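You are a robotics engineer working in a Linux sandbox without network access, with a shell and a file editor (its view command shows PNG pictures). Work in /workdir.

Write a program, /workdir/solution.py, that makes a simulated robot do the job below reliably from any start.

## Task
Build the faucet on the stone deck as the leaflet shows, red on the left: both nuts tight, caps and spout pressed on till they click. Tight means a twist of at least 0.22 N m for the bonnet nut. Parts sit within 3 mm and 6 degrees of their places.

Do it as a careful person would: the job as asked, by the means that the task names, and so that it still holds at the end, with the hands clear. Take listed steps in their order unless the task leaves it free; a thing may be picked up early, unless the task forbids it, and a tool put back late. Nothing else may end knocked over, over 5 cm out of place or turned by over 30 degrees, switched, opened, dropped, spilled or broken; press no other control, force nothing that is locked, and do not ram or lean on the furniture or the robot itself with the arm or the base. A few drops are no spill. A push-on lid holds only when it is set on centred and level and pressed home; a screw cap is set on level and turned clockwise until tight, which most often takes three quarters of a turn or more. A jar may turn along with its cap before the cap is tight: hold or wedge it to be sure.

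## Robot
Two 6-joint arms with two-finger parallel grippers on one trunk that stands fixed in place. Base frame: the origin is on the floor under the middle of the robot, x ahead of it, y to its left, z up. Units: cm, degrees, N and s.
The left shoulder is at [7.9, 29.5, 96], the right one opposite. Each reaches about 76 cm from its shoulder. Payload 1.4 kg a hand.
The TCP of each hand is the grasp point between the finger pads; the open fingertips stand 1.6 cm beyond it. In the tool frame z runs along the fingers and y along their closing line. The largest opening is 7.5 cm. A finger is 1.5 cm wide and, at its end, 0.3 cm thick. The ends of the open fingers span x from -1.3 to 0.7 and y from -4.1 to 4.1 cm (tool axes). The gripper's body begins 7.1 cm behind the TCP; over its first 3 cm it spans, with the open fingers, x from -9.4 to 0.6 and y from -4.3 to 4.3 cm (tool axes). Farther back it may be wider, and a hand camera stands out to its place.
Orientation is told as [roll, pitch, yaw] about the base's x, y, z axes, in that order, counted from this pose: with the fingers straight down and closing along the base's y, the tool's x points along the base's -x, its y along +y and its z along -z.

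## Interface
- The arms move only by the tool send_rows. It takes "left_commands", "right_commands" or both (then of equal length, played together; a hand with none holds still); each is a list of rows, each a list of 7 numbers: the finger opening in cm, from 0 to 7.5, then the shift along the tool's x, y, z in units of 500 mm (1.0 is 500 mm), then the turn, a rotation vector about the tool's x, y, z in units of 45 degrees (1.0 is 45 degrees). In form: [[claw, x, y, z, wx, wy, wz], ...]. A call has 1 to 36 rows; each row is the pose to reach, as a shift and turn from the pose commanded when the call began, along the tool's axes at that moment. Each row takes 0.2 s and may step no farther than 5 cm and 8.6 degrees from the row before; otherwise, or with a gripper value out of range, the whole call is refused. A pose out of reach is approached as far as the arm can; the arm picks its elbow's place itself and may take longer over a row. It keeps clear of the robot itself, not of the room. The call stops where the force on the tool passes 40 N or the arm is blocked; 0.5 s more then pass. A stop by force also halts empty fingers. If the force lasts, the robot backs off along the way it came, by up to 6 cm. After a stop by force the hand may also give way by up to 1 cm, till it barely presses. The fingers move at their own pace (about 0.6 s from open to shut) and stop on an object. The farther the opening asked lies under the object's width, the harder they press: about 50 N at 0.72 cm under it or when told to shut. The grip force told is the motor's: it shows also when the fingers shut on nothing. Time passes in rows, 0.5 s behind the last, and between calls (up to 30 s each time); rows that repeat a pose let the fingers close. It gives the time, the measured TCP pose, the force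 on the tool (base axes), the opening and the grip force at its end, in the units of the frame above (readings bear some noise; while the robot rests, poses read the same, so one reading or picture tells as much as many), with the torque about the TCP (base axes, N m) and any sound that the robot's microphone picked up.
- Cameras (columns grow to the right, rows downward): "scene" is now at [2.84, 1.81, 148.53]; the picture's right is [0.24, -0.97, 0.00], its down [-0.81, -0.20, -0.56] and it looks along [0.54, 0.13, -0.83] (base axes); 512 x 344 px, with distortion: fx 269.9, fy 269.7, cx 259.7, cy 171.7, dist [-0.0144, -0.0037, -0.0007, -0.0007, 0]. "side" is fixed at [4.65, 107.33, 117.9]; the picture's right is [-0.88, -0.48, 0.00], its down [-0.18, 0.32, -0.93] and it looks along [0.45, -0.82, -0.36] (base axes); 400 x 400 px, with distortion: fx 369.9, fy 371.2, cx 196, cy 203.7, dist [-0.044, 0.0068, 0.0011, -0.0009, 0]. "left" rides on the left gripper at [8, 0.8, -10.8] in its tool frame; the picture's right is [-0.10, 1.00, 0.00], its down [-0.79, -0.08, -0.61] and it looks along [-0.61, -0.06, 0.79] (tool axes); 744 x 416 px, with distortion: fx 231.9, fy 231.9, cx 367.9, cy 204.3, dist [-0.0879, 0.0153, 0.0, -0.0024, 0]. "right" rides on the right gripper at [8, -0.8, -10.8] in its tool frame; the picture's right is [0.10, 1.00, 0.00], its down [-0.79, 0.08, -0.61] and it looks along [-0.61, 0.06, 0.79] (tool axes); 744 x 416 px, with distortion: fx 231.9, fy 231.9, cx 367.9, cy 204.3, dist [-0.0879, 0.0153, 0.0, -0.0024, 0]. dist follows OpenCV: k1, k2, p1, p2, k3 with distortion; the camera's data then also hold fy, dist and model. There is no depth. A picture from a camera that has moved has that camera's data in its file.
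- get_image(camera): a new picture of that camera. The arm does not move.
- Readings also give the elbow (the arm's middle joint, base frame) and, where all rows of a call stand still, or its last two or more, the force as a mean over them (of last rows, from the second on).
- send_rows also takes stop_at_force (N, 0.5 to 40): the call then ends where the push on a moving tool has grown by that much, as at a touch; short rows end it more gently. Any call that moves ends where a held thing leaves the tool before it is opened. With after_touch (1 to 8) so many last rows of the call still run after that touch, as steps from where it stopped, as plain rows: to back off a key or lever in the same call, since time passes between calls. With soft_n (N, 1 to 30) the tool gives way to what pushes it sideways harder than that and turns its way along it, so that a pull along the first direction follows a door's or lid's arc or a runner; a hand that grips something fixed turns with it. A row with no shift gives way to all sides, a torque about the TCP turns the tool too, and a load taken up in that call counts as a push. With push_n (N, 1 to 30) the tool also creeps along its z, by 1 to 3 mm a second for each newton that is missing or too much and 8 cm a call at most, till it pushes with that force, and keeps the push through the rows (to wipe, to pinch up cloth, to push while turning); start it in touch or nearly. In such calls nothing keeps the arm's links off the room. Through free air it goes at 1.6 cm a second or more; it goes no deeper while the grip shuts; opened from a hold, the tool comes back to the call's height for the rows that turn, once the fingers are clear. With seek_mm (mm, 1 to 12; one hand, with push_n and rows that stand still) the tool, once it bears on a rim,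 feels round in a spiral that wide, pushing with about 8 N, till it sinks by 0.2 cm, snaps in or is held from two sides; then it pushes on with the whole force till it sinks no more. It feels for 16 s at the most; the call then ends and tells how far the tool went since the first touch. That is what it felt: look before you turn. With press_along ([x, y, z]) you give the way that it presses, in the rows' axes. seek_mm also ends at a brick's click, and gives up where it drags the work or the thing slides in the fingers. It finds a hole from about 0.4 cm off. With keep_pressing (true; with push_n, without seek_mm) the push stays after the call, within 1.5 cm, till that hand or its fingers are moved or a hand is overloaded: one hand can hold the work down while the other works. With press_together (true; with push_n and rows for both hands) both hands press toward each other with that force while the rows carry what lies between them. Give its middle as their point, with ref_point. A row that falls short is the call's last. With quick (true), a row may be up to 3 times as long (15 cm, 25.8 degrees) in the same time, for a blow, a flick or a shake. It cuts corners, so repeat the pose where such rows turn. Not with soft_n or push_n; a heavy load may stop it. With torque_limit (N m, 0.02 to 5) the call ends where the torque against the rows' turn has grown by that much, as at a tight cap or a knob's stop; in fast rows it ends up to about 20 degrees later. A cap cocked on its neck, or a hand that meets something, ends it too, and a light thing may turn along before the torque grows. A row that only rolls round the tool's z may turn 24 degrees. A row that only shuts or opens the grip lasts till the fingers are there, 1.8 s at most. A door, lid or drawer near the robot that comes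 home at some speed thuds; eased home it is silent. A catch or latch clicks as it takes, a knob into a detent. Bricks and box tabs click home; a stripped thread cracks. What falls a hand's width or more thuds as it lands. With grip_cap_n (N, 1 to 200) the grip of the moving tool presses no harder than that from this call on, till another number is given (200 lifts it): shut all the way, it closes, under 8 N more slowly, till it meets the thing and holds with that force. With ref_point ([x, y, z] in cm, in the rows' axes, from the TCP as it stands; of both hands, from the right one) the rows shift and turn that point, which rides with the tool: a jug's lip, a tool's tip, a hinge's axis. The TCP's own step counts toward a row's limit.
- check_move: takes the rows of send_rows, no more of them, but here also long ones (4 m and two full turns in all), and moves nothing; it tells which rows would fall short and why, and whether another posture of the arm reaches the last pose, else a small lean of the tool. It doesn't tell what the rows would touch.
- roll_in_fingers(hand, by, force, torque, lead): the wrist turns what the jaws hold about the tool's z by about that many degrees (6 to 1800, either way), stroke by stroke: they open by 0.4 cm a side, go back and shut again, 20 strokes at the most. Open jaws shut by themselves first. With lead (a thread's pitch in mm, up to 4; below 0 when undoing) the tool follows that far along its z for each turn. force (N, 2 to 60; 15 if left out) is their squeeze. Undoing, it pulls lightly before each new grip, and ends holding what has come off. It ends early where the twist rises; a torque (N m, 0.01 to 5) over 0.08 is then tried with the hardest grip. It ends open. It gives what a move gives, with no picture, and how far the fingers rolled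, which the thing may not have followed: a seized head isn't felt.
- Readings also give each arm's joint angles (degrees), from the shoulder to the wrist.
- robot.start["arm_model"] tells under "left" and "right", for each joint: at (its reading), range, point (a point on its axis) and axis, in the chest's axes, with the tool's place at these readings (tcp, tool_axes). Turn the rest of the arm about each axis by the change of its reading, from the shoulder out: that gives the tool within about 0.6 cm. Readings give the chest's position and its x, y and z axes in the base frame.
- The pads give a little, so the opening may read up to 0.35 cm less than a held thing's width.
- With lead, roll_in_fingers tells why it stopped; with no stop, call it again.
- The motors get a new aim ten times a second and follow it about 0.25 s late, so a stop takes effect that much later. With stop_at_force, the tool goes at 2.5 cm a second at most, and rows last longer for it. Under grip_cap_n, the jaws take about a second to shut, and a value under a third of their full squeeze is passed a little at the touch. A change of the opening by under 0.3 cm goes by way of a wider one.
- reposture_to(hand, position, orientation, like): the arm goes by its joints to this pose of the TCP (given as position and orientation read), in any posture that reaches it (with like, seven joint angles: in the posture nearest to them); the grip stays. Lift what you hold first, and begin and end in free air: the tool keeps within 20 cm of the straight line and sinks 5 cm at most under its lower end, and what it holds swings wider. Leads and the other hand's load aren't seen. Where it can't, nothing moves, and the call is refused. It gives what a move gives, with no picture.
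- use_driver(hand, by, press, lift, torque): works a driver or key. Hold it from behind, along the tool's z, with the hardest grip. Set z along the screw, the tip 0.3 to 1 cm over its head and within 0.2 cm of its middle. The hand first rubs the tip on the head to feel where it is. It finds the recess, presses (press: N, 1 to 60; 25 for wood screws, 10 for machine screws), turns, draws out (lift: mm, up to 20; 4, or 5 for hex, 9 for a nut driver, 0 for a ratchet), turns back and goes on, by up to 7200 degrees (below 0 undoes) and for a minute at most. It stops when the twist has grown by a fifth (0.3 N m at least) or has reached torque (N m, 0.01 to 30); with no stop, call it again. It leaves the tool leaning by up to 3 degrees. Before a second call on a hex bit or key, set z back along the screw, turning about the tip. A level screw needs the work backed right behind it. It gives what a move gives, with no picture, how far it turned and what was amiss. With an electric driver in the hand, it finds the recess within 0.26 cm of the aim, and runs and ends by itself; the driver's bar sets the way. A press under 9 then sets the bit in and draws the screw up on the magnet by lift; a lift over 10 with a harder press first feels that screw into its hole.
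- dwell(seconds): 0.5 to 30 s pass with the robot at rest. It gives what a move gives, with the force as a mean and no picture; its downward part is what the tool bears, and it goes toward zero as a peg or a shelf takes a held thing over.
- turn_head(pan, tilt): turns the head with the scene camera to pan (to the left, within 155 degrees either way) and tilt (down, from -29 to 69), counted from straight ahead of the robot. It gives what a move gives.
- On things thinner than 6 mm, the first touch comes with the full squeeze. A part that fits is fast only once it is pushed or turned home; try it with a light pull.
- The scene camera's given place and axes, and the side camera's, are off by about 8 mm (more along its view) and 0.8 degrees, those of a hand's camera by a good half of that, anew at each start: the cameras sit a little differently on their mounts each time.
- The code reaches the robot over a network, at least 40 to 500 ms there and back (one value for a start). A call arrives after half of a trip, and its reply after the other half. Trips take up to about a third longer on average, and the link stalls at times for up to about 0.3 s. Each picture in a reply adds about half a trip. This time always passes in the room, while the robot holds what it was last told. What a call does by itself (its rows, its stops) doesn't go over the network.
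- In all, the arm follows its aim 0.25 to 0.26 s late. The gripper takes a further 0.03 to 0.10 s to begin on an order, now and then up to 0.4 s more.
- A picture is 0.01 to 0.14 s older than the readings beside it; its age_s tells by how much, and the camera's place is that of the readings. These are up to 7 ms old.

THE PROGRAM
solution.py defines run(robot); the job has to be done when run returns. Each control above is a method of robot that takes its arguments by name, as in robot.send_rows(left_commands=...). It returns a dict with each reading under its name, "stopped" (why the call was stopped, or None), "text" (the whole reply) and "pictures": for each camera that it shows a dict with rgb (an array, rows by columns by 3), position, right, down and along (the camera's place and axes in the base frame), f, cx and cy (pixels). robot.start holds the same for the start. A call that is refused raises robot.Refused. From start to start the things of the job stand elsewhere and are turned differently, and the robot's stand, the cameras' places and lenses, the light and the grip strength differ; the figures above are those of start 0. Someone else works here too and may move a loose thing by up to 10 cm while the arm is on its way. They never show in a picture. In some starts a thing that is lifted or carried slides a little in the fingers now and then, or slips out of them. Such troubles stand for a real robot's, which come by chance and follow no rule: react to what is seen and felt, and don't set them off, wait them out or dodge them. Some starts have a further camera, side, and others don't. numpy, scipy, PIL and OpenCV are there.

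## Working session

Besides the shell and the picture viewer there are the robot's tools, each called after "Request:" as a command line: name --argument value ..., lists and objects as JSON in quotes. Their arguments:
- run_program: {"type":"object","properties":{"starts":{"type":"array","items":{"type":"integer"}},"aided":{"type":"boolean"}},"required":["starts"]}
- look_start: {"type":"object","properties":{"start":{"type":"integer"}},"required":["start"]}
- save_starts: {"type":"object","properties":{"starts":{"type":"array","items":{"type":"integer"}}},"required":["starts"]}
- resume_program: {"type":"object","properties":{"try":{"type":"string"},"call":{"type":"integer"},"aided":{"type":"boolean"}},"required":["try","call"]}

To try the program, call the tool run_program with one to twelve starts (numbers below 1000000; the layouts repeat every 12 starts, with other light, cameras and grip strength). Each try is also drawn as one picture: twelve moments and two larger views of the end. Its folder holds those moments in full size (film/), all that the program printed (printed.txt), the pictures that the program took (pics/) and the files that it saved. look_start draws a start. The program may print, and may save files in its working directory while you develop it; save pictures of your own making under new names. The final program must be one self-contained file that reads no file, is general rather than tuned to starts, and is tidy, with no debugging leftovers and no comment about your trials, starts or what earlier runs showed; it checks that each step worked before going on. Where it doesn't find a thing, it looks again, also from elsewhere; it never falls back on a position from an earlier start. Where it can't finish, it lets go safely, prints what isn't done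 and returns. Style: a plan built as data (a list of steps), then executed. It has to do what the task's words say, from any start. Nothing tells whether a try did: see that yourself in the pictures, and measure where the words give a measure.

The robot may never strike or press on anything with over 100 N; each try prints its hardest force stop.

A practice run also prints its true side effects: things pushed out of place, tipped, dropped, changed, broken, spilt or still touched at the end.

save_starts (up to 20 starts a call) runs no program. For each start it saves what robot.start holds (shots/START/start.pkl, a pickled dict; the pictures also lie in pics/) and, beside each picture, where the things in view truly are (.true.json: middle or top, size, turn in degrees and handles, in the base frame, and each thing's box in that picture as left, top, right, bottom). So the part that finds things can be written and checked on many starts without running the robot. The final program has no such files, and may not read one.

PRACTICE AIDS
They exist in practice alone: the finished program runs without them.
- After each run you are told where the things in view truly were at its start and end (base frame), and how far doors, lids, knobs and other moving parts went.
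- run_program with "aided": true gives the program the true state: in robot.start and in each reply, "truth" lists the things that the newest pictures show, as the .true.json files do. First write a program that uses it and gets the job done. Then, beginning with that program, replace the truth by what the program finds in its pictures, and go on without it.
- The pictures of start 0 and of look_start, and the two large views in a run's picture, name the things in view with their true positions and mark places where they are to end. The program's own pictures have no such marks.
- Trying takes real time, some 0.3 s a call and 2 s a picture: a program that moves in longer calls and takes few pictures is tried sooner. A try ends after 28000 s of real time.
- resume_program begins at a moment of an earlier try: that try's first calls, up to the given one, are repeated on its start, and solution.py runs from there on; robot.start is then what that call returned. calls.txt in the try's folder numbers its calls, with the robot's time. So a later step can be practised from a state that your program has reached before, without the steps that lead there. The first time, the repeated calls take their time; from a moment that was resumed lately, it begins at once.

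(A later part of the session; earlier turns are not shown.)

```bash
cd /workdir; ls; ls src dev; wc -l src/*.py; diff solution.py /tmp/final_a.py && echo same
```

```text
__pycache__
dev
pics
runs
shots
solution.py
src
src_ctx3
src_ctx5
src_ctx8
start0
v
dev:
a1.py
a2.py
a3.py
a4.py
a5.py
a6.py
a7.py
a8.py
a9.py
b1.py
b10.py
b11.py
b2.py
b3.py
b4.py
b5.py
b6.py
b7.py
b8.py
b9.py
base.py
build.sh
c1.py
c2.py
c3.py
c4.py
c5.py
c6.py
c7.py
c8.py
cache_0.pkl
cache_1.pkl
cache_10.pkl
cache_11.pkl
cache_2.pkl
cache_3.pkl
cache_4.pkl
cache_5.pkl
cache_6.pkl
cache_7.pkl
cache_8.pkl
cache_9.pkl
cal.py
d1.py
d2.py
d3.py
data.py
deckfits.pkl
e1.py
e2.py
e3.py
e4.py
e5.py
e6.py
e7.py
e8.py
e9.py
f1.py
f2.py
f3.py
f4.py
f5.py
f6.py
f7.py
fit.py
g1.py
g2.py
g3.py
g4.py
g5.py
h1.py
h10.py
h2.py
h3.py
h4.py
h5.py
h6.py
h7.py
h8.py
h9.py
k1.py
k2.py
k3.py
k4.py
k5.py
k6.py
lib.py
lk.py
lockB
m1.py
n1.py
n10.py
n11.py
n2.py
n3.py
n4.py
n5.py
n6.py
n7.py
n8.py
n9.py
p1.py
p2.py
p3.py
p4.py
p5.py
p6.py
p7.py
p8.py
q1.py
q10.py
q11.py
q2.py
q3.py
q4.py
q5.py
q6.py
q7.py
q8.py
q9.py
r1.py
r2.py
r3.py
r4.py
r5.py
r6.py
r7.py
spy.py
vis.py
x1.py
x2.py
x3.py
x4.py
x5.py
x6.py
x7.py
x8.py
xrig.py
y1.py
y2.py
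y3.py
y4.py
y5.py
z1.py
z2.py
z3.py
z4.py
z5.py

src:
10_geometry.py
20_shapes.py
30_things.py
40_vision.py
50_kinematics.py
60_belief.py
70_arm.py
80_scene.py
85_planning.py
90_worker.py
92_fitter.py
99_plan.py
   118 src/10_geometry.py
   158 src/20_shapes.py
   164 src/30_things.py
   211 src/40_vision.py
   148 src/50_kinematics.py
    74 src/60_belief.py
   139 src/70_arm.py
   314 src/80_scene.py
   359 src/85_planning.py
   305 src/90_worker.py
   360 src/92_fitter.py
    61 src/99_plan.py
  2411 total
same
```

```bash
cd /workdir; cat src/92_fitter.py
```

```text
# ----------------------------------------------------------------------------------------------
# The fitter: the steps that the plan is made of.
# ----------------------------------------------------------------------------------------------

@dataclass(frozen=True)
class Seat:
    """How a part goes onto its post. Heights are those of its foot over the slab."""
    height: float
    entry: float  # here it is level with the top of what it goes onto
    mouth: float  # here the close fit begins
    safe: float  # from here down it may be let go
    force: float
    click_forces: tuple = ()  # if it has to click: what to go on with after the first force
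    wobble: float = 1.0  # how many degrees it may lean there
    play: float = 1.2  # a foot that is farther than this from the post's axis has gone down beside it
    short: float = 0.0  # a push makes the wrist give way and the foot slide outward, so it is aimed this much short


CARTRIDGE_SEAT, CAP_SEAT = Seat(0.0, 2.1, 2.1, 1.0, 9, wobble=0.35), Seat(7.0, 7.72, 7.72, 7.37, 5, (6, 12))
SEATS = {RED_CARTRIDGE: CARTRIDGE_SEAT, BLUE_CARTRIDGE: CARTRIDGE_SEAT, NUT: Seat(1.6, 7.72, 4.8, 4.45, 6),
         TALL_BASE: Seat(0.0, 7.72, 3.6, 3.25, 7), HANDLE: Seat(4.8, 7.72, 7.72, 6.2, 8),
         RED_CAP: CAP_SEAT, BLUE_CAP: CAP_SEAT, GASKET: Seat(0.0, 5.8, 5.8, 1.5, 4), LOW_BASE: Seat(0.5, 5.8, 5.8, 3.5, 6),
         ROD: Seat(0.0, 3.1, 3.1, 1.6, 4, wobble=0.35, play=0.7, short=0.25), ROD_CAP: Seat(8.4, 9.4, 9.4, 8.9, 3, (3, 8, 13)),
         SPOUT: Seat(2.7, 5.8, 5.8, 4.6, 8, (8, 14), wobble=3.0, short=0.1)}
CORES = RED_CARTRIDGE, BLUE_CARTRIDGE, ROD  # the parts that others are threaded onto
TIGHT, TIGHT_HEIGHT = 0.5, 1.2  # N m as read, with the wrist's friction in it; where a nut then sits
SQUARE = 3.0  # degrees
ROCKING = (0, 0), (3, 0), (1, 2.5), (1, -2.5), (-2, 0)  # degrees ahead and aside
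SINKING = 0.022  # cm that the hand's reading sinks for each N that it presses
MOST_CARRIES, MOST_SLIDES = 7, 3


class Fitter(Worker):
    def __init__(self, robot):
        super().__init__(robot)
        self.parts = {}  # by kind and post
        self.leg = None
        self.tries = 0  # at getting the held part to where it is to go

    def part(self, kind, post):
        """The part that goes there. Of two alike, each goes to the post on its side."""
        if (kind, post) not in self.parts:
            deck = self.scene.pose(self.scene.deck)
            free = [thing for thing in self.scene.parts if thing.kind is kind and thing not in self.parts.values()]
            self.parts[kind, post] = max(self.scene.known(free), default=free[0],
                                         key=lambda thing: POSTS[post][1] * deck[:3, 1] @ self.scene.foot(thing))
        return self.parts[kind, post]

    def stack(self, post):
        """The parts that are on the post."""
        return [thing for (_, its_post), thing in self.parts.items() if its_post == post and thing.fitted]

    def bearer(self, kind, post):
        """What such a part is fitted to: the cartridge or rod in the post, or else the deck."""
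        return next((thing for thing in self.stack(post) if thing.kind in CORES and kind not in CORES), self.scene.deck)

    def on_axis(self, kind, post, height):
        """The pose of such a part at this height on the post, leaning as its bearer does."""
        deck, bearer = self.scene.pose(self.scene.deck), self.bearer(kind, post)
        if bearer is self.scene.deck:
            return deck @ on_post(post, height)
        core = self.scene.belief.poses[bearer]
        return deck @ frame(apply(core, Z * height), turn_onto(Z, core[:3, 2]))

    def on_deck(self, thing):
        """The height of the thing's foot over the slab, and how far it is turned from its proper way."""
        pose = inverse(self.scene.pose(self.scene.deck)) @ self.scene.pose(thing)
        return pose[2, 3] - SLAB_TOP, wrap(heading(pose[:3, 0]), thing.kind.period) if thing.kind.period else 0.0

    def clicked(self, post):
        """Whether the last sound that was heard while a hand was at this post was that of clicking on."""
        back = inverse(self.scene.pose(self.scene.deck))
        sounds = sorted((sound for arm in self.arms.values() for sound in arm.sounds), key=lambda sound: sound[0])
        words = [word for _, place, word in sounds if post == min(POSTS, key=lambda at: norm(apply(back, place)[:2] - POSTS[at]))]
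        return words[-1:] == ["snap"]

    def mount(self, thing, post, height, yaw, seated=None):
        """The part is on its post: at this height, or down on its seat."""
        scene, seat = self.scene, SEATS[thing.kind]
        seated = seated or seat.height
        drop, bearer = max(height - seated, 0) / 2, self.bearer(thing.kind, post)
        pose = inverse(scene.pose(bearer)) @ self.on_axis(thing.kind, post, seated + drop) @ upright(0, yaw)
        thing.holder, thing.rest, thing.on_stand = bearer, UPRIGHT, False
        scene.belief.assign(thing, scene.belief.fixed(pose), spread((0.04, 0.04, 0.12 + drop), (seat.wobble, seat.wobble, 4)))

    def leave(self, arm, thing, post, height, yaw):
        """Let go of a part on its post, and look how it sits."""
        self.mount(thing, post, height, yaw)
        self.withdraw(arm, thing)
        self.look(arm, self.scene.deck, *self.stack(post))
        height, yaw = self.on_deck(thing)
        if height < SEATS[thing.kind].height - 1.5:
            self.scene.forget(thing)
            raise Mishap(f"the {thing.kind.name} is not to be seen on its post")
        if height < SEATS[thing.kind].height - 0.3:
            self.mount(thing, post, height, yaw)

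    def find_all(self):
        self.survey([self.scene.deck, *self.scene.parts])

    def search(self, thing, post):
        """Find a part whose place is unknown: first on its post or its stand, and round where it was last seen."""
        def may_be(pose):
            return norm((near - pose[:3, 3])[:2]) < 4 and not scene.distrust(kind, pose)

        def borne_out():
            if all(scene.match(shot, thing, scene.estimate(thing))[0].score > kind.faint for shot in shots):
                self.study(shots[0], [thing])
                self.unseen.add(thing)
                return True
            scene.forget(thing)

        scene, kind = self.scene, thing.kind
        if thing in scene.last_seen:
            near = scene.last_seen[thing][:3, 3]
            shots = self.look_round(near)
            for yaw in np.arange(0, kind.period or 1, 15) if may_be(self.on_axis(kind, post, SEATS[kind].height)) else ():
                self.mount(thing, post, SEATS[kind].height + 1, yaw)
                if borne_out():
                    return
            if thing in scene.empty_stands and may_be(scene.empty_stands[thing]):
                thing.rest = frame(Z * kind.raised)
                scene.settle(thing, scene.empty_stands[thing])
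                if borne_out():
                    thing.on_stand = True
                    del scene.empty_stands[thing]
                    return
            if scene.find([thing], shots, (near[:2] - 18, near[:2] + 18)):
                return
        self.survey([thing])

    def next_leg(self, thing, post):
        """The part's next carry, if there is one. One that cannot be gripped where it stands is first slid nearer."""
        scene, kind, seat = self.scene, thing.kind, SEATS[thing.kind]
        for _ in range(MOST_SLIDES + 1):
            lowest = seat.height + kind.raised
            goal = self.on_axis(kind, post, lowest), seat.entry + 1 - lowest
            leg = plan_leg(scene, thing, scene.pose(thing), *goal)
            drag = not leg and kind.hollow and not thing.fallen and plan_drag(scene, thing, *goal)
            if not drag:
                return leg
            self.drag(thing, *drag)
            self.search(thing, post)
        return None

    def draw_near(self, kind, post):
        """While the deck is bare, slide the part nearer if it would be out of reach when its turn comes."""
        thing = self.part(kind, post)
        if not self.scene.known([thing]):
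            self.search(thing, post)
        if kind.hollow:
            self.next_leg(thing, post)
        self.scene.foreseen[thing] = self.on_axis(kind, post, SEATS[kind].height)

    def fit(self, kind, post):
        scene, thing = self.scene, self.part(kind, post)
        scene.foreseen.clear()
        for _ in range(MOST_CARRIES):
            if not scene.known([thing]):
                self.search(thing, post)
            if thing.fitted:
                return
            if not thing.holder:
                self.leg = self.next_leg(thing, post)
                if not self.leg:
                    (scene.give_up if thing.fallen else scene.forget)(thing)
                    raise Mishap(f"the {kind.name} is out of reach")
                self.pick_up(thing, self.leg.take)
                self.tries = 0
            self.tries += 1
            if self.tries > 3 and not kind.slender:
                self.put_back(thing.holder)
            elif self.leg.stop:
                self.set_down(thing.holder, self.leg.put, self.leg.stop.put.pose, self.leg.stop.rest)
                if self.leg.stop.put.pose[2, 2] < 0.99:
                    scene.forget(thing)
            else:
                (self.slip_on if kind is SPOUT else self.insert)(thing.holder, self.leg.put, post)
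        raise Mishap(f"the {kind.name} does not get to its place")

    def aim(self, arm, post, height):
        """The pose that the held part is steered to at this height over its post."""
        kind = self.held(arm).kind
        pose = self.on_axis(kind, post, height)
        return shifted(pose, -SEATS[kind].short * outward(arm.side, pose[:3, 3]))

    def hover(self, arm, goal, post):
        """Bring the held part over its post, and look at both."""
        self.travel(arm, within_reach(arm.side, goal, 1.5))
        self.look(arm, self.scene.deck, *self.stack(post), self.held(arm))
        if self.scene.deck in self.unseen and self.tries == 1:
            raise Mishap("the deck is not where it was")

    def beside(self, arm, post):
        """Whether the held part has gone down beside its post. A hand that presses is not where it is read: a look tells."""
        def off(deck):
            return norm((inverse(deck) @ scene.pose(thing))[:2, 3] - POSTS[post]) > SEATS[thing.kind].play

        scene, thing = self.scene, self.held(arm)
        if not off(scene.pose(scene.deck)):
            return False
        match, _ = scene.match(self.look(arm), scene.deck, scene.estimate(scene.deck), spread(0.5, 1.5))
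        return match.score < 0.8 * DECK.faint or off(match.pose)

    def watch(self, arm, hold, post):
        """Bring the other hand to where it sees the held part's foot from the side. Gives that arm."""
        scene, thing, watcher = self.scene, self.held(arm), self.arms[OTHER[arm.side]]
        watcher.claw = FULLY_OPEN
        sights = apply(self.aim(arm, post, SEATS[thing.kind].entry), np.outer((0.7, 0.2, min(hold.grip.tip + 0.5, 9)), Z))
        shunned = joined([(thing.shape.moved(scene.pose(thing)) + arm.shape()).moved(frame(Z * -drop)) for drop in (0, 5, 10)])
        for lookout in plan_watch(scene.solids([thing]) + arm.shape(), shunned, watcher.side, sights):
            self.travel(watcher, lookout)
            self.look(watcher, scene.deck, *self.stack(post), thing)
        return watcher

    def insert(self, arm, hold, post):
        def hand(height):
            return self.hand_for(arm, hold, self.aim(arm, post, height))

        def miss(height):
            return lambda: self.aim(arm, post, height)[:3, 3] - scene.foot(thing)

        def stuck():
            return self.on_deck(thing)[0] + SINKING * seat.force > seat.safe and not self.clicked(post)

        scene, thing = self.scene, self.held(arm)
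        seat, watched = SEATS[thing.kind], (scene.deck, *self.stack(post), thing)
        self.hover(arm, hand(seat.entry + 3.5), post)
        doubtful = thing in self.unseen
        if thing.kind.slender and (doubtful or self.tries > 1):
            self.watch(arm, hold, post)
        self.move(arm, hand(seat.entry + 1.4), 1.0)
        self.look(arm, *watched)
        if doubtful and thing in self.unseen and not thing.kind.slender:
            self.put_back(arm)
            raise Mishap(f"the {thing.kind.name} has shifted in the fingers")
        self.creep(arm, miss(seat.entry), Z, (0.9, 0.6, 0.35))
        self.look(arm, *watched)
        self.creep(arm, miss(seat.mouth), Z, np.arange(0.2, seat.entry - seat.mouth + 0.21, 0.7)[::-1])
        arm.press(seat.force, 6 + round((seat.mouth - seat.height) * 3.5))
        if stuck():
            arm.press(max(seat.force, 8), 5, seek_mm=4)
        height, yaw = self.on_deck(thing)
        amiss = not self.clicked(post) and (stuck() or height < seat.height - 0.75 or self.beside(arm, post))
        self.checked(arm, amiss and f"the {thing.kind.name} does not go on")
        self.click(arm, seat, post, hand(seat.height))
        self.leave(arm, thing, post, height + SINKING * seat.force, yaw)

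    def slip_on(self, arm, hold, post):
        """For a tall part that a push would cock: the other hand watches its foot, it is lowered only while it is on
        its aim, and once it is well on the post it is left to slide down."""
        def hand(height):
            return self.hand_for(arm, hold, self.aim(arm, post, height))

        def lower(by):
            self.checked(arm, arm.align(within_reach(arm.side, hand(self.on_deck(thing)[0]), 0.7), scene.foot(thing), -by))

        scene, thing = self.scene, self.held(arm)
        seat, watched = SEATS[thing.kind], (scene.deck, *self.stack(post), thing)
        self.hover(arm, hand(seat.entry + 4), post)
        for over in (2.6, 2.0):
            lower(max(self.on_deck(thing)[0] - seat.entry - over, 0))
        watcher = self.watch(arm, hold, post)
        to_go, waits = self.on_deck(thing)[0] - seat.safe + 2.2, 0
        while to_go > 0:
            height = self.on_deck(thing)[0]
            astray = norm(self.aim(arm, post, height)[:3, 3] - scene.foot(thing))
            if height < seat.entry - 0.5 and astray > 0.8:
                break
            if height < seat.safe:
                return self.leave(arm, thing, post, *self.on_deck(thing))
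            waits = (waits + 1) % 4 if astray > 0.16 and abs(height - seat.entry + 0.1) < 0.9 else 0
            lower(0.4 * (not waits))
            to_go -= 0.4 * (not waits)
            self.look(watcher, *watched)
        raise Mishap(f"the {thing.kind.name} does not go on")

    def click(self, arm, seat, post, proper):
        """Press till it clicks. That takes the part in line with its post, but the joints give way under the load:
        so the hand is brought back to its proper pose, and rocked about it."""
        pivot = self.scene.pose(self.scene.deck) @ on_post(post, seat.height)
        for force, (ahead, aside) in itertools.product(seat.click_forces, ROCKING):
            if not self.clicked(post):
                rocked = swung(proper, turn(turn(Z * hand_yaw(proper)) @ (aside, ahead, 0)), pivot[:3, 3])
                arm.align(rocked, pivot[:3, 3], 0.0, 5, **arm.downward(force))

    def regrip(self, thing, angle=0.0):
        """Bring a hand round a part on its post. Gives the arm, and how much of this turn it can make."""
        hold, stroke = plan_stroke(self.scene, thing, angle)
        if not hold:
            raise Mishap(f"the {thing.kind.name} is out of reach")
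        return self.approach(thing, hold), stroke

    def press_home(self, kind, post):
        """Unless a part has clicked, or is seen to be down on its seat, press it again."""
        def home(play):
            return self.clicked(post) if seat.click_forces else self.on_deck(thing)[0] < seat.height + play

        self.fit(kind, post)
        seat, thing = SEATS[kind], self.part(kind, post)
        if home(0.25) and (seat.click_forces or thing not in self.unseen):
            return
        arm, _ = self.regrip(thing)
        self.shut(arm, thing)
        proper = arm.hand().pose
        arm.press(seat.force if seat.click_forces else 14, 8)
        self.click(arm, seat, post, proper)
        self.leave(arm, thing, post, *self.on_deck(thing))
        if not home(0.4):
            raise Mishap(f"the {kind.name} does not go home")

    def swing(self, arm, pose, angle, **options):
        """Turn the hand round the axis of this pose, till it is that far from where its hold has it."""
        hold = self.holds[arm]
        now = wrap(hand_yaw(arm.hand().pose) - hand_yaw(hold.hand(pose)))
        angles = np.linspace(now, angle, math.ceil(abs(angle - now) / 8) + 2)[1:]
        return arm.follow([arm.joints_for(hold.hand(pose @ upright(0, a))) for a in angles], **options)

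    def tighten(self, kind, post):
        def twist():
            return (arm.torque + cross(arm.hand().pose[:3, 3] - pose[:3, 3], arm.force) / 100)[2]

        self.fit(kind, post)
        nut = self.part(kind, post)
        (arm, stroke), pose = self.regrip(nut, -360), self.scene.pose(nut)
        for _ in range(round(1800 / -stroke)):
            self.shut(arm, nut)
            stopped = self.swing(arm, pose, stroke, torque_limit=0.15)
            for _ in range(5 * bool(stopped)):
                if twist() < TIGHT:
                    arm.nudge(0 * Z, -4 * Z, pose[:3, 3], rest=2)
            if twist() >= TIGHT:
                self.mount(nut, post, TIGHT_HEIGHT, 0.0, TIGHT_HEIGHT)
                return self.withdraw(arm, nut)
            arm.grip(self.holds[arm].grip.opening)
            arm.find_aim()
            pose = shifted(pose, Z * stroke / 3600)
            self.checked(arm, self.swing(arm, pose, 0.0))
        raise Mishap("the nut does not get tight")

    def square(self, kind, post):
        """Turn a part on its post till it points the proper way. One that clicks is lifted, lest it lock on the way."""
        self.fit(kind, post)
        thing, lift = self.part(kind, post), Z * 1.3 * bool(SEATS[kind].click_forces)
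        for _ in range(5):
            if abs(self.on_deck(thing)[1]) < SQUARE + 1.5 * (kind is SPOUT and self.clicked(post)):
                return
            arm, stroke = self.regrip(thing, -self.on_deck(thing)[1])
            self.shut(arm, thing)
            (height, yaw), before = self.on_deck(thing), hand_yaw(arm.hand().pose)
            arm.nudge(lift, rows=3)
            self.swing(arm, shifted(self.scene.pose(thing), lift), stroke, torque_limit=0.5)
            self.leave(arm, thing, post, height, yaw + hand_yaw(arm.hand().pose) - before)
        raise Mishap(f"the {kind.name} does not turn into line")

    def inspect(self):
        for shot in self.look_round(self.scene.foot(self.scene.deck)):
            self.study(shot, self.parts.values())
```

```bash
cd /workdir; cat src/90_worker.py
```

```text
# ----------------------------------------------------------------------------------------------
# The worker: moving about, looking, taking things and letting them go.
# ----------------------------------------------------------------------------------------------

PARKED = {side: polar(side, -50 * MIRROR[side], 28, 101, 12) for side in SIDES}
# For each round of looking about: the head's turn, and each hand's lookouts as bearing, radius and lean.
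ROUNDS = ((0, {"left": ((25, 36, 10), (-5, 44, 15), (-30, 36, 5)), "right": ((-15, 36, 10), (15, 44, 15), (40, 40, 5))}),
          (20, {"left": ((20, 52, 25), (0, 55, 30), (-18, 52, 25)), "right": ((-10, 50, 25), (15, 55, 30), (35, 55, 30))}),
          (-25, {"left": ((55, 34, 0), (5, 28, 0), (-45, 32, 0)), "right": ((-35, 32, 0), (0, 28, 0), (45, 30, 0))}))
SHOVED, CARRIED_OFF = spread((0.7, 0.7, 0.05), (1, 1, 8)), spread((5, 5, 0.01), (0.05, 0.05, 8))


class Worker:
    def __init__(self, robot):
        self.robot, self.scene = robot, Scene()
        self.arms = {side: Arm(robot, self.scene.belief, side) for side in SIDES}
        self.out = set(SIDES)  # the arms that are not parked
        self.holds = {}  # how each arm has its fingers round a thing
        self.origins = {}  # where each thing was last picked up, and how it then sat in the hand
        self.unseen = set()  # the things that were not where the last picture should have shown them
        self.snag = Shape()  # where a hand has just been stopped by something
        self.head = robot.start["head pan, tilt"]

    def held(self, arm):
        return next((thing for thing in self.scene.parts if thing.holder is arm), None)

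    def checked(self, arm, stopped):
        """Make sure that a move went through, and that what the hand held is still in it."""
        thing = self.held(arm)
        if thing and arm.gap < 0.15 + (self.holds[arm].grip.width - 0.6) * bool(stopped):
            self.scene.forget(thing)
            raise Mishap(f"the {thing.kind.name} slipped out of the fingers")
        if stopped:
            raise Mishap(stopped)

    def move(self, arm, goal, pace=2.5):
        self.checked(arm, arm.glide(goal, pace))

    def body(self, arm):
        """Balls that fill the hand and what it holds."""
        thing = self.held(arm)
        if not thing:
            return hand_balls(arm.side, round(arm.gap, 1), arm.claw)
        skin = apply(self.scene.belief.poses[thing], thing.shape.skin)
        return np.vstack([np.c_[skin, np.full(len(skin), 0.1)], hand_balls(arm.side, round(arm.gap, 1))])

    def obstacles(self, arm):
        return self.scene.hazards([self.held(arm)]) + self.arms[OTHER[arm.side]].shape()

    def travel(self, arm, goal):
        """A hand that is stopped on its way goes back, and keeps off that place on its next way."""
        arm.find_aim()
        self.out.add(arm.side)
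        start, load = arm.hand().pose, self.held(arm)
        stops, self.snag = plan_way(self.obstacles(arm) + self.snag, arm.side, start, goal, self.body(arm)), Shape()
        if stops is None:
            raise Mishap(f"the {arm.side} hand has no clear way")
        for behind, stop in zip([start, *stops], stops):
            try:
                self.move(arm, stop, 3.5 if load else 4.5)
            except Mishap:
                if arm.aim_lost and self.held(arm) is load:
                    self.snag = (fingers(arm.gap) + PALM).moved(shifted(arm.hand().pose, 3 * unit((stop - behind)[:3, 3])))
                    arm.find_aim()
                    arm.glide(behind)
                raise

    def creep(self, arm, miss, way, backs):
        """Close in on a goal, coming against this way. miss tells the shift that is still to go."""
        for back in backs:
            self.checked(arm, arm.nudge(miss() + back * way, rows=2))
        for share in (0.9, 0.7, 0.5, 0.5):
            if norm(cross(miss(), way)) > 0.1:
                self.checked(arm, arm.nudge(share * (miss() + backs[-1] * way), rows=2))

    def park(self, *sides):
        for side in SIDES:
            if side in sides and side in self.out:
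                self.travel(self.arms[side], PARKED[side])
                self.out.remove(side)

    def employ(self, side):
        """That arm, with the other out of its way."""
        self.park(OTHER[side])
        return self.arms[side]

    def upset(self, thing):
        """How the thing may have shifted unseen."""
        if isinstance(thing.holder, Arm):
            held = self.scene.belief.poses[thing]
            about_pads = carry(frame(PAD - held[:3, 3]))
            return about_pads @ spread((0.4, 0.02, 0.4), (0.3, 8, 0.3)) @ about_pads.T + spread((0, 0, 0.3), 0, held[:3, :3])
        if thing is self.scene.deck:
            return spread((0.5, 0.5, 0.01), (0.05, 0.05, 1.5))
        if thing.fitted:
            return spread(0, (2, 2, 12)) if thing.kind.period else None
        return SHOVED

    def study(self, shot, things):
        """Only a near shot tells whether a thing has shifted, and none from the hand that holds a slender one."""
        for thing in self.scene.known(things):
            telling = norm(self.scene.foot(thing) - shot.view.eye) < 35 and not (thing.kind.slender and thing.holder is shot.arm)
            seen = self.scene.observe(shot, thing, self.upset(thing) if telling else None)
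            if seen is not None:
                (self.unseen.discard if seen else self.unseen.add)(thing)

    def look(self, arm, *things):
        """Take a picture from the hand, and mend from it what is believed of these things."""
        shot = Shot(arm.look(), arm, arm.q, arm.gap)
        self.study(shot, things)
        return shot

    def look_out(self, arm, bearing, radius, lean, height=98):
        arm.claw, obstacles = FULLY_OPEN, self.scene.hazards()
        lookouts = [within_reach(arm.side, polar(arm.side, bearing, radius, height + rise, lean)) for rise in (0, 3, 6, 9)]
        room = clearances(obstacles, arm.side, lookouts, self.body(arm))[0].min(1)
        self.travel(arm, lookouts[np.minimum(room, 3).argmax()])
        shot = self.look(arm)
        self.scene.calibrate(shot)
        return shot

    def look_round(self, point):
        """Two shots of the surroundings of a point."""
        side = min(SIDES, key=lambda side: norm(point - SHOULDER[side]) - 8 * (side in self.out))
        arm, radius = self.employ(side), np.clip(norm((point - SHOULDER[side])[:2]) - 8, 28, 55)
        shots = [self.look_out(arm, heading(outward(side, point)) + aside, radius, max(0, 1.5 * (radius - 36)), 94)
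                 for aside in (-8, 8)]
        for shot in shots:
            self.study(shot, [self.scene.deck, *self.scene.trays])
        return shots

    def look_from_head(self, pan):
        self.park(*SIDES)
        self.robot.turn_head(pan=self.head[0] + pan, tilt=self.head[1])
        shot = Shot(View(self.robot.get_image(camera="scene")["pictures"]["scene"]))
        belief, pose = self.scene.belief, shot.view.pose
        belief.assign("head", belief.fixed(pose), spread((0.7, 0.7, 1.2), 0.7, pose[:3, :3]))
        return shot

    def survey(self, things):
        """Look over the whole bench, from ever new places, till these things are found.
        As one part may have been taken for another, each further round judges the untouched ones anew."""
        scene, earlier = self.scene, []
        for pan, lookouts in ROUNDS:
            fresh = [self.look_out(self.employ(side), *lookout) for side in SIDES for lookout in lookouts[side]]
            shots = [self.look_from_head(pan), *fresh, *earlier]
            for shot, thing in itertools.product(shots, scene.known([scene.deck, *scene.trays])):
                scene.observe(shot, thing)
            for thing in scene.known(scene.parts + scene.rings) if earlier else ():
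                if thing.on_stand:
                    del scene.belief.poses[thing]
            if scene.find([scene.deck], shots):
                scene.find(scene.trays, shots)
                scene.find(scene.parts + scene.rings, shots)
            if scene.known(things) == things:
                return
            earlier = fresh
        raise Mishap("cannot find the " + ", ".join(thing.kind.name for thing in things if not scene.known([thing])))

    def follow_deck(self):
        """Look from the head whether the deck has been moved, with all that is on it."""
        def score(pose):
            scene.belief.poses[deck] = pose
            return scene.match(shot, deck, scene.estimate(deck))[0].score

        scene, deck, shot = self.scene, self.scene.deck, self.look_from_head(0)
        self.study(shot, scene.trays)
        before, foot = scene.pose(deck), scene.foot(deck)
        match, _ = scene.match(shot, deck, scene.estimate(deck), CARRIED_OFF)
        moved = nudged(before, step_between(before, match.pose, foot) * (1, 1, 0, 0, 0, 1), foot)
        if score(moved) > score(before) + 0.15:
            scene.belief.poses[deck] = moved
            scene.belief.blur(deck, self.upset(deck))
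            scene.observe(shot, deck)

    def confirm(self, arm, thing, *others):
        """Look whether the thing is still where the hand is heading."""
        before = self.scene.foot(thing)
        self.unseen.discard(thing)
        self.look(arm, *others, thing)
        if thing in self.unseen and not thing.fitted:
            self.scene.give_up(thing)
            raise Mishap(f"the {thing.kind.name} is not where it was")
        if norm(self.scene.foot(thing) - before) > 1.5:
            raise Mishap(f"the {thing.kind.name} has moved")

    def neighbours(self, thing):
        scene = self.scene
        return [other for other in scene.known()
                if other is not thing and (other.kind.large or norm(scene.foot(other) - scene.foot(thing)) < 14)]

    def approach(self, thing, hold):
        """Bring the open hand round the thing."""
        def goal(back=0.0):
            return hold.hand(scene.pose(thing), back)

        scene, arm = self.scene, self.employ(hold.side)
        arm.claw = hold.grip.opening
        self.travel(arm, within_reach(arm.side, goal(hold.clear(thing, scene.pose(thing)) + 2.5), 1.5))
        self.holds[arm] = hold
        self.confirm(arm, thing, *self.neighbours(thing))
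        self.move(arm, goal(2.0))
        self.confirm(arm, thing)
        self.creep(arm, lambda: (goal() - arm.hand().pose)[:3, 3], hold.way(goal()), (1.2, 0.6, 0.25, 0.0))
        tips = apply(goal(), FINGER_END)
        if tips[2] < scene.floor(tips) + 0.2:
            arm.press(2, 4)
        return arm

    def shut(self, arm, thing):
        arm.grip(0.0)
        width = self.holds[arm].grip.width
        if not max(width - 0.55, 0.6 * width) < arm.gap < width + 0.3:
            if thing in self.unseen or not thing.fitted:
                self.scene.give_up(thing)
            raise Mishap(f"the fingers missed the {thing.kind.name}")

    def pick_up(self, thing, hold):
        scene, arm = self.scene, self.approach(thing, hold)
        self.shut(arm, thing)
        origin, lift = scene.pose(thing), 4 + thing.kind.sunk * thing.on_stand
        if thing.on_stand and thing.kind.has_stand:
            scene.empty_stands[thing] = origin
        thing.on_stand = False
        scene.pinch(thing, arm, apply(hold.hand(np.eye(4)), PAD))
        self.origins[thing] = origin, scene.belief.poses[thing]
        if arm.glide(within_reach(arm.side, shifted(arm.hand().pose, Z * lift), 1.0), 2.0):
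            scene.forget(thing)
            raise Mishap(f"the {thing.kind.name} does not come up with the hand")
        self.checked(arm, None)
        self.look(arm, thing)

    def withdraw(self, arm, thing):
        """Ease off, as fingers that open under a load spring; then open them and draw them clear of the thing."""
        arm.find_aim()
        hold, hand = self.holds.pop(arm), arm.hand().pose
        arm.grip(hold.grip.opening)
        for back in (2.0, hold.clear(thing, self.scene.pose(thing)) + 1.0):
            self.move(arm, within_reach(arm.side, shifted(hand, hold.way(hand) * back), 1.0))

    def hand_for(self, arm, hold, target):
        """The hand's pose that brings what it holds to the target, spun about the target's axis as the hold has it."""
        thing = self.held(arm)
        hand = inverse(self.scene.belief.poses[thing])
        spin = wrap(heading(hold.hand(np.eye(4))[:3, 1]) - heading(hand[:3, 1]))
        if thing.kind.period and abs(wrap(spin, thing.kind.period)) < 6:
            spin -= wrap(spin, thing.kind.period)
        self.holds[arm] = replace(self.holds[arm], head_on=hold.head_on)
        return target @ upright(0, spin) @ hand

    def set_down(self, arm, hold, pose, rest):
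        """Let go of the held thing in this pose. It is taken to come to rest that way up."""
        thing, scene = self.held(arm), self.scene
        self.travel(arm, within_reach(arm.side, self.hand_for(arm, hold, shifted(pose, Z * 3.5)), 1.5))
        self.look(arm, scene.deck, thing)
        self.move(arm, self.hand_for(arm, hold, shifted(pose, Z * 0.6)), 1.5)
        arm.press(3, 6)
        thing.rest = rest
        scene.settle(thing, scene.pose(thing))
        self.withdraw(arm, thing)

    def put_back(self, arm):
        """Let go of the held thing with the hand as it was when it took it. The thing has to be found again."""
        thing = self.held(arm)
        origin, self.scene.belief.poses[thing] = self.origins[thing]
        self.set_down(arm, self.holds[arm], origin, thing.rest)
        self.scene.forget(thing)

    def drag(self, thing, hook, slide):
        """Slide a hollow thing along with the fingertips in its top."""
        def goal(over=0.0):
            return hook.hand(scene.foot(thing) + Z * (thing.kind.height + over))

        scene, arm = self.scene, self.employ(hook.side)
        arm.claw = 0.0
        self.travel(arm, within_reach(arm.side, goal(5), 1.5))
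        self.confirm(arm, thing, *self.neighbours(thing))
        self.move(arm, within_reach(arm.side, goal(2), 0.9), 1.0)
        self.confirm(arm, thing)
        self.creep(arm, lambda: (goal() - arm.hand().pose)[:3, 3], Z, (1.2, 0.7, 0.35))
        arm.press(2, 5)
        before = arm.hand().pose
        arm.nudge(slide - Z * 0.3, rows=min(36, math.ceil(norm(slide) / 0.3)))
        scene.settle(thing, shifted(scene.pose(thing), (arm.hand().pose - before)[:3, 3]))
        scene.forget(thing)
        arm.find_aim()
        self.move(arm, within_reach(arm.side, shifted(arm.hand().pose, Z * 3), 1.0), 1.0)

    def recover(self):
        """After a mishap: lift what is still held, and draw empty hands clear."""
        for arm, hold in list(self.holds.items()):
            arm.find_aim()
            hand = arm.hand().pose
            if not self.held(arm):
                arm.grip(self.holds.pop(arm).grip.opening)
            arm.glide(within_reach(arm.side, shifted(hand, (Z if self.held(arm) else hold.way(hand)) * 6), 1.5), 2.0)

    def stand_clear(self):
        """Put back what is still held, and park the arms."""
        for arm in self.arms.values():
            if self.held(arm):
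                self.put_back(arm)
        self.park(*SIDES)
```

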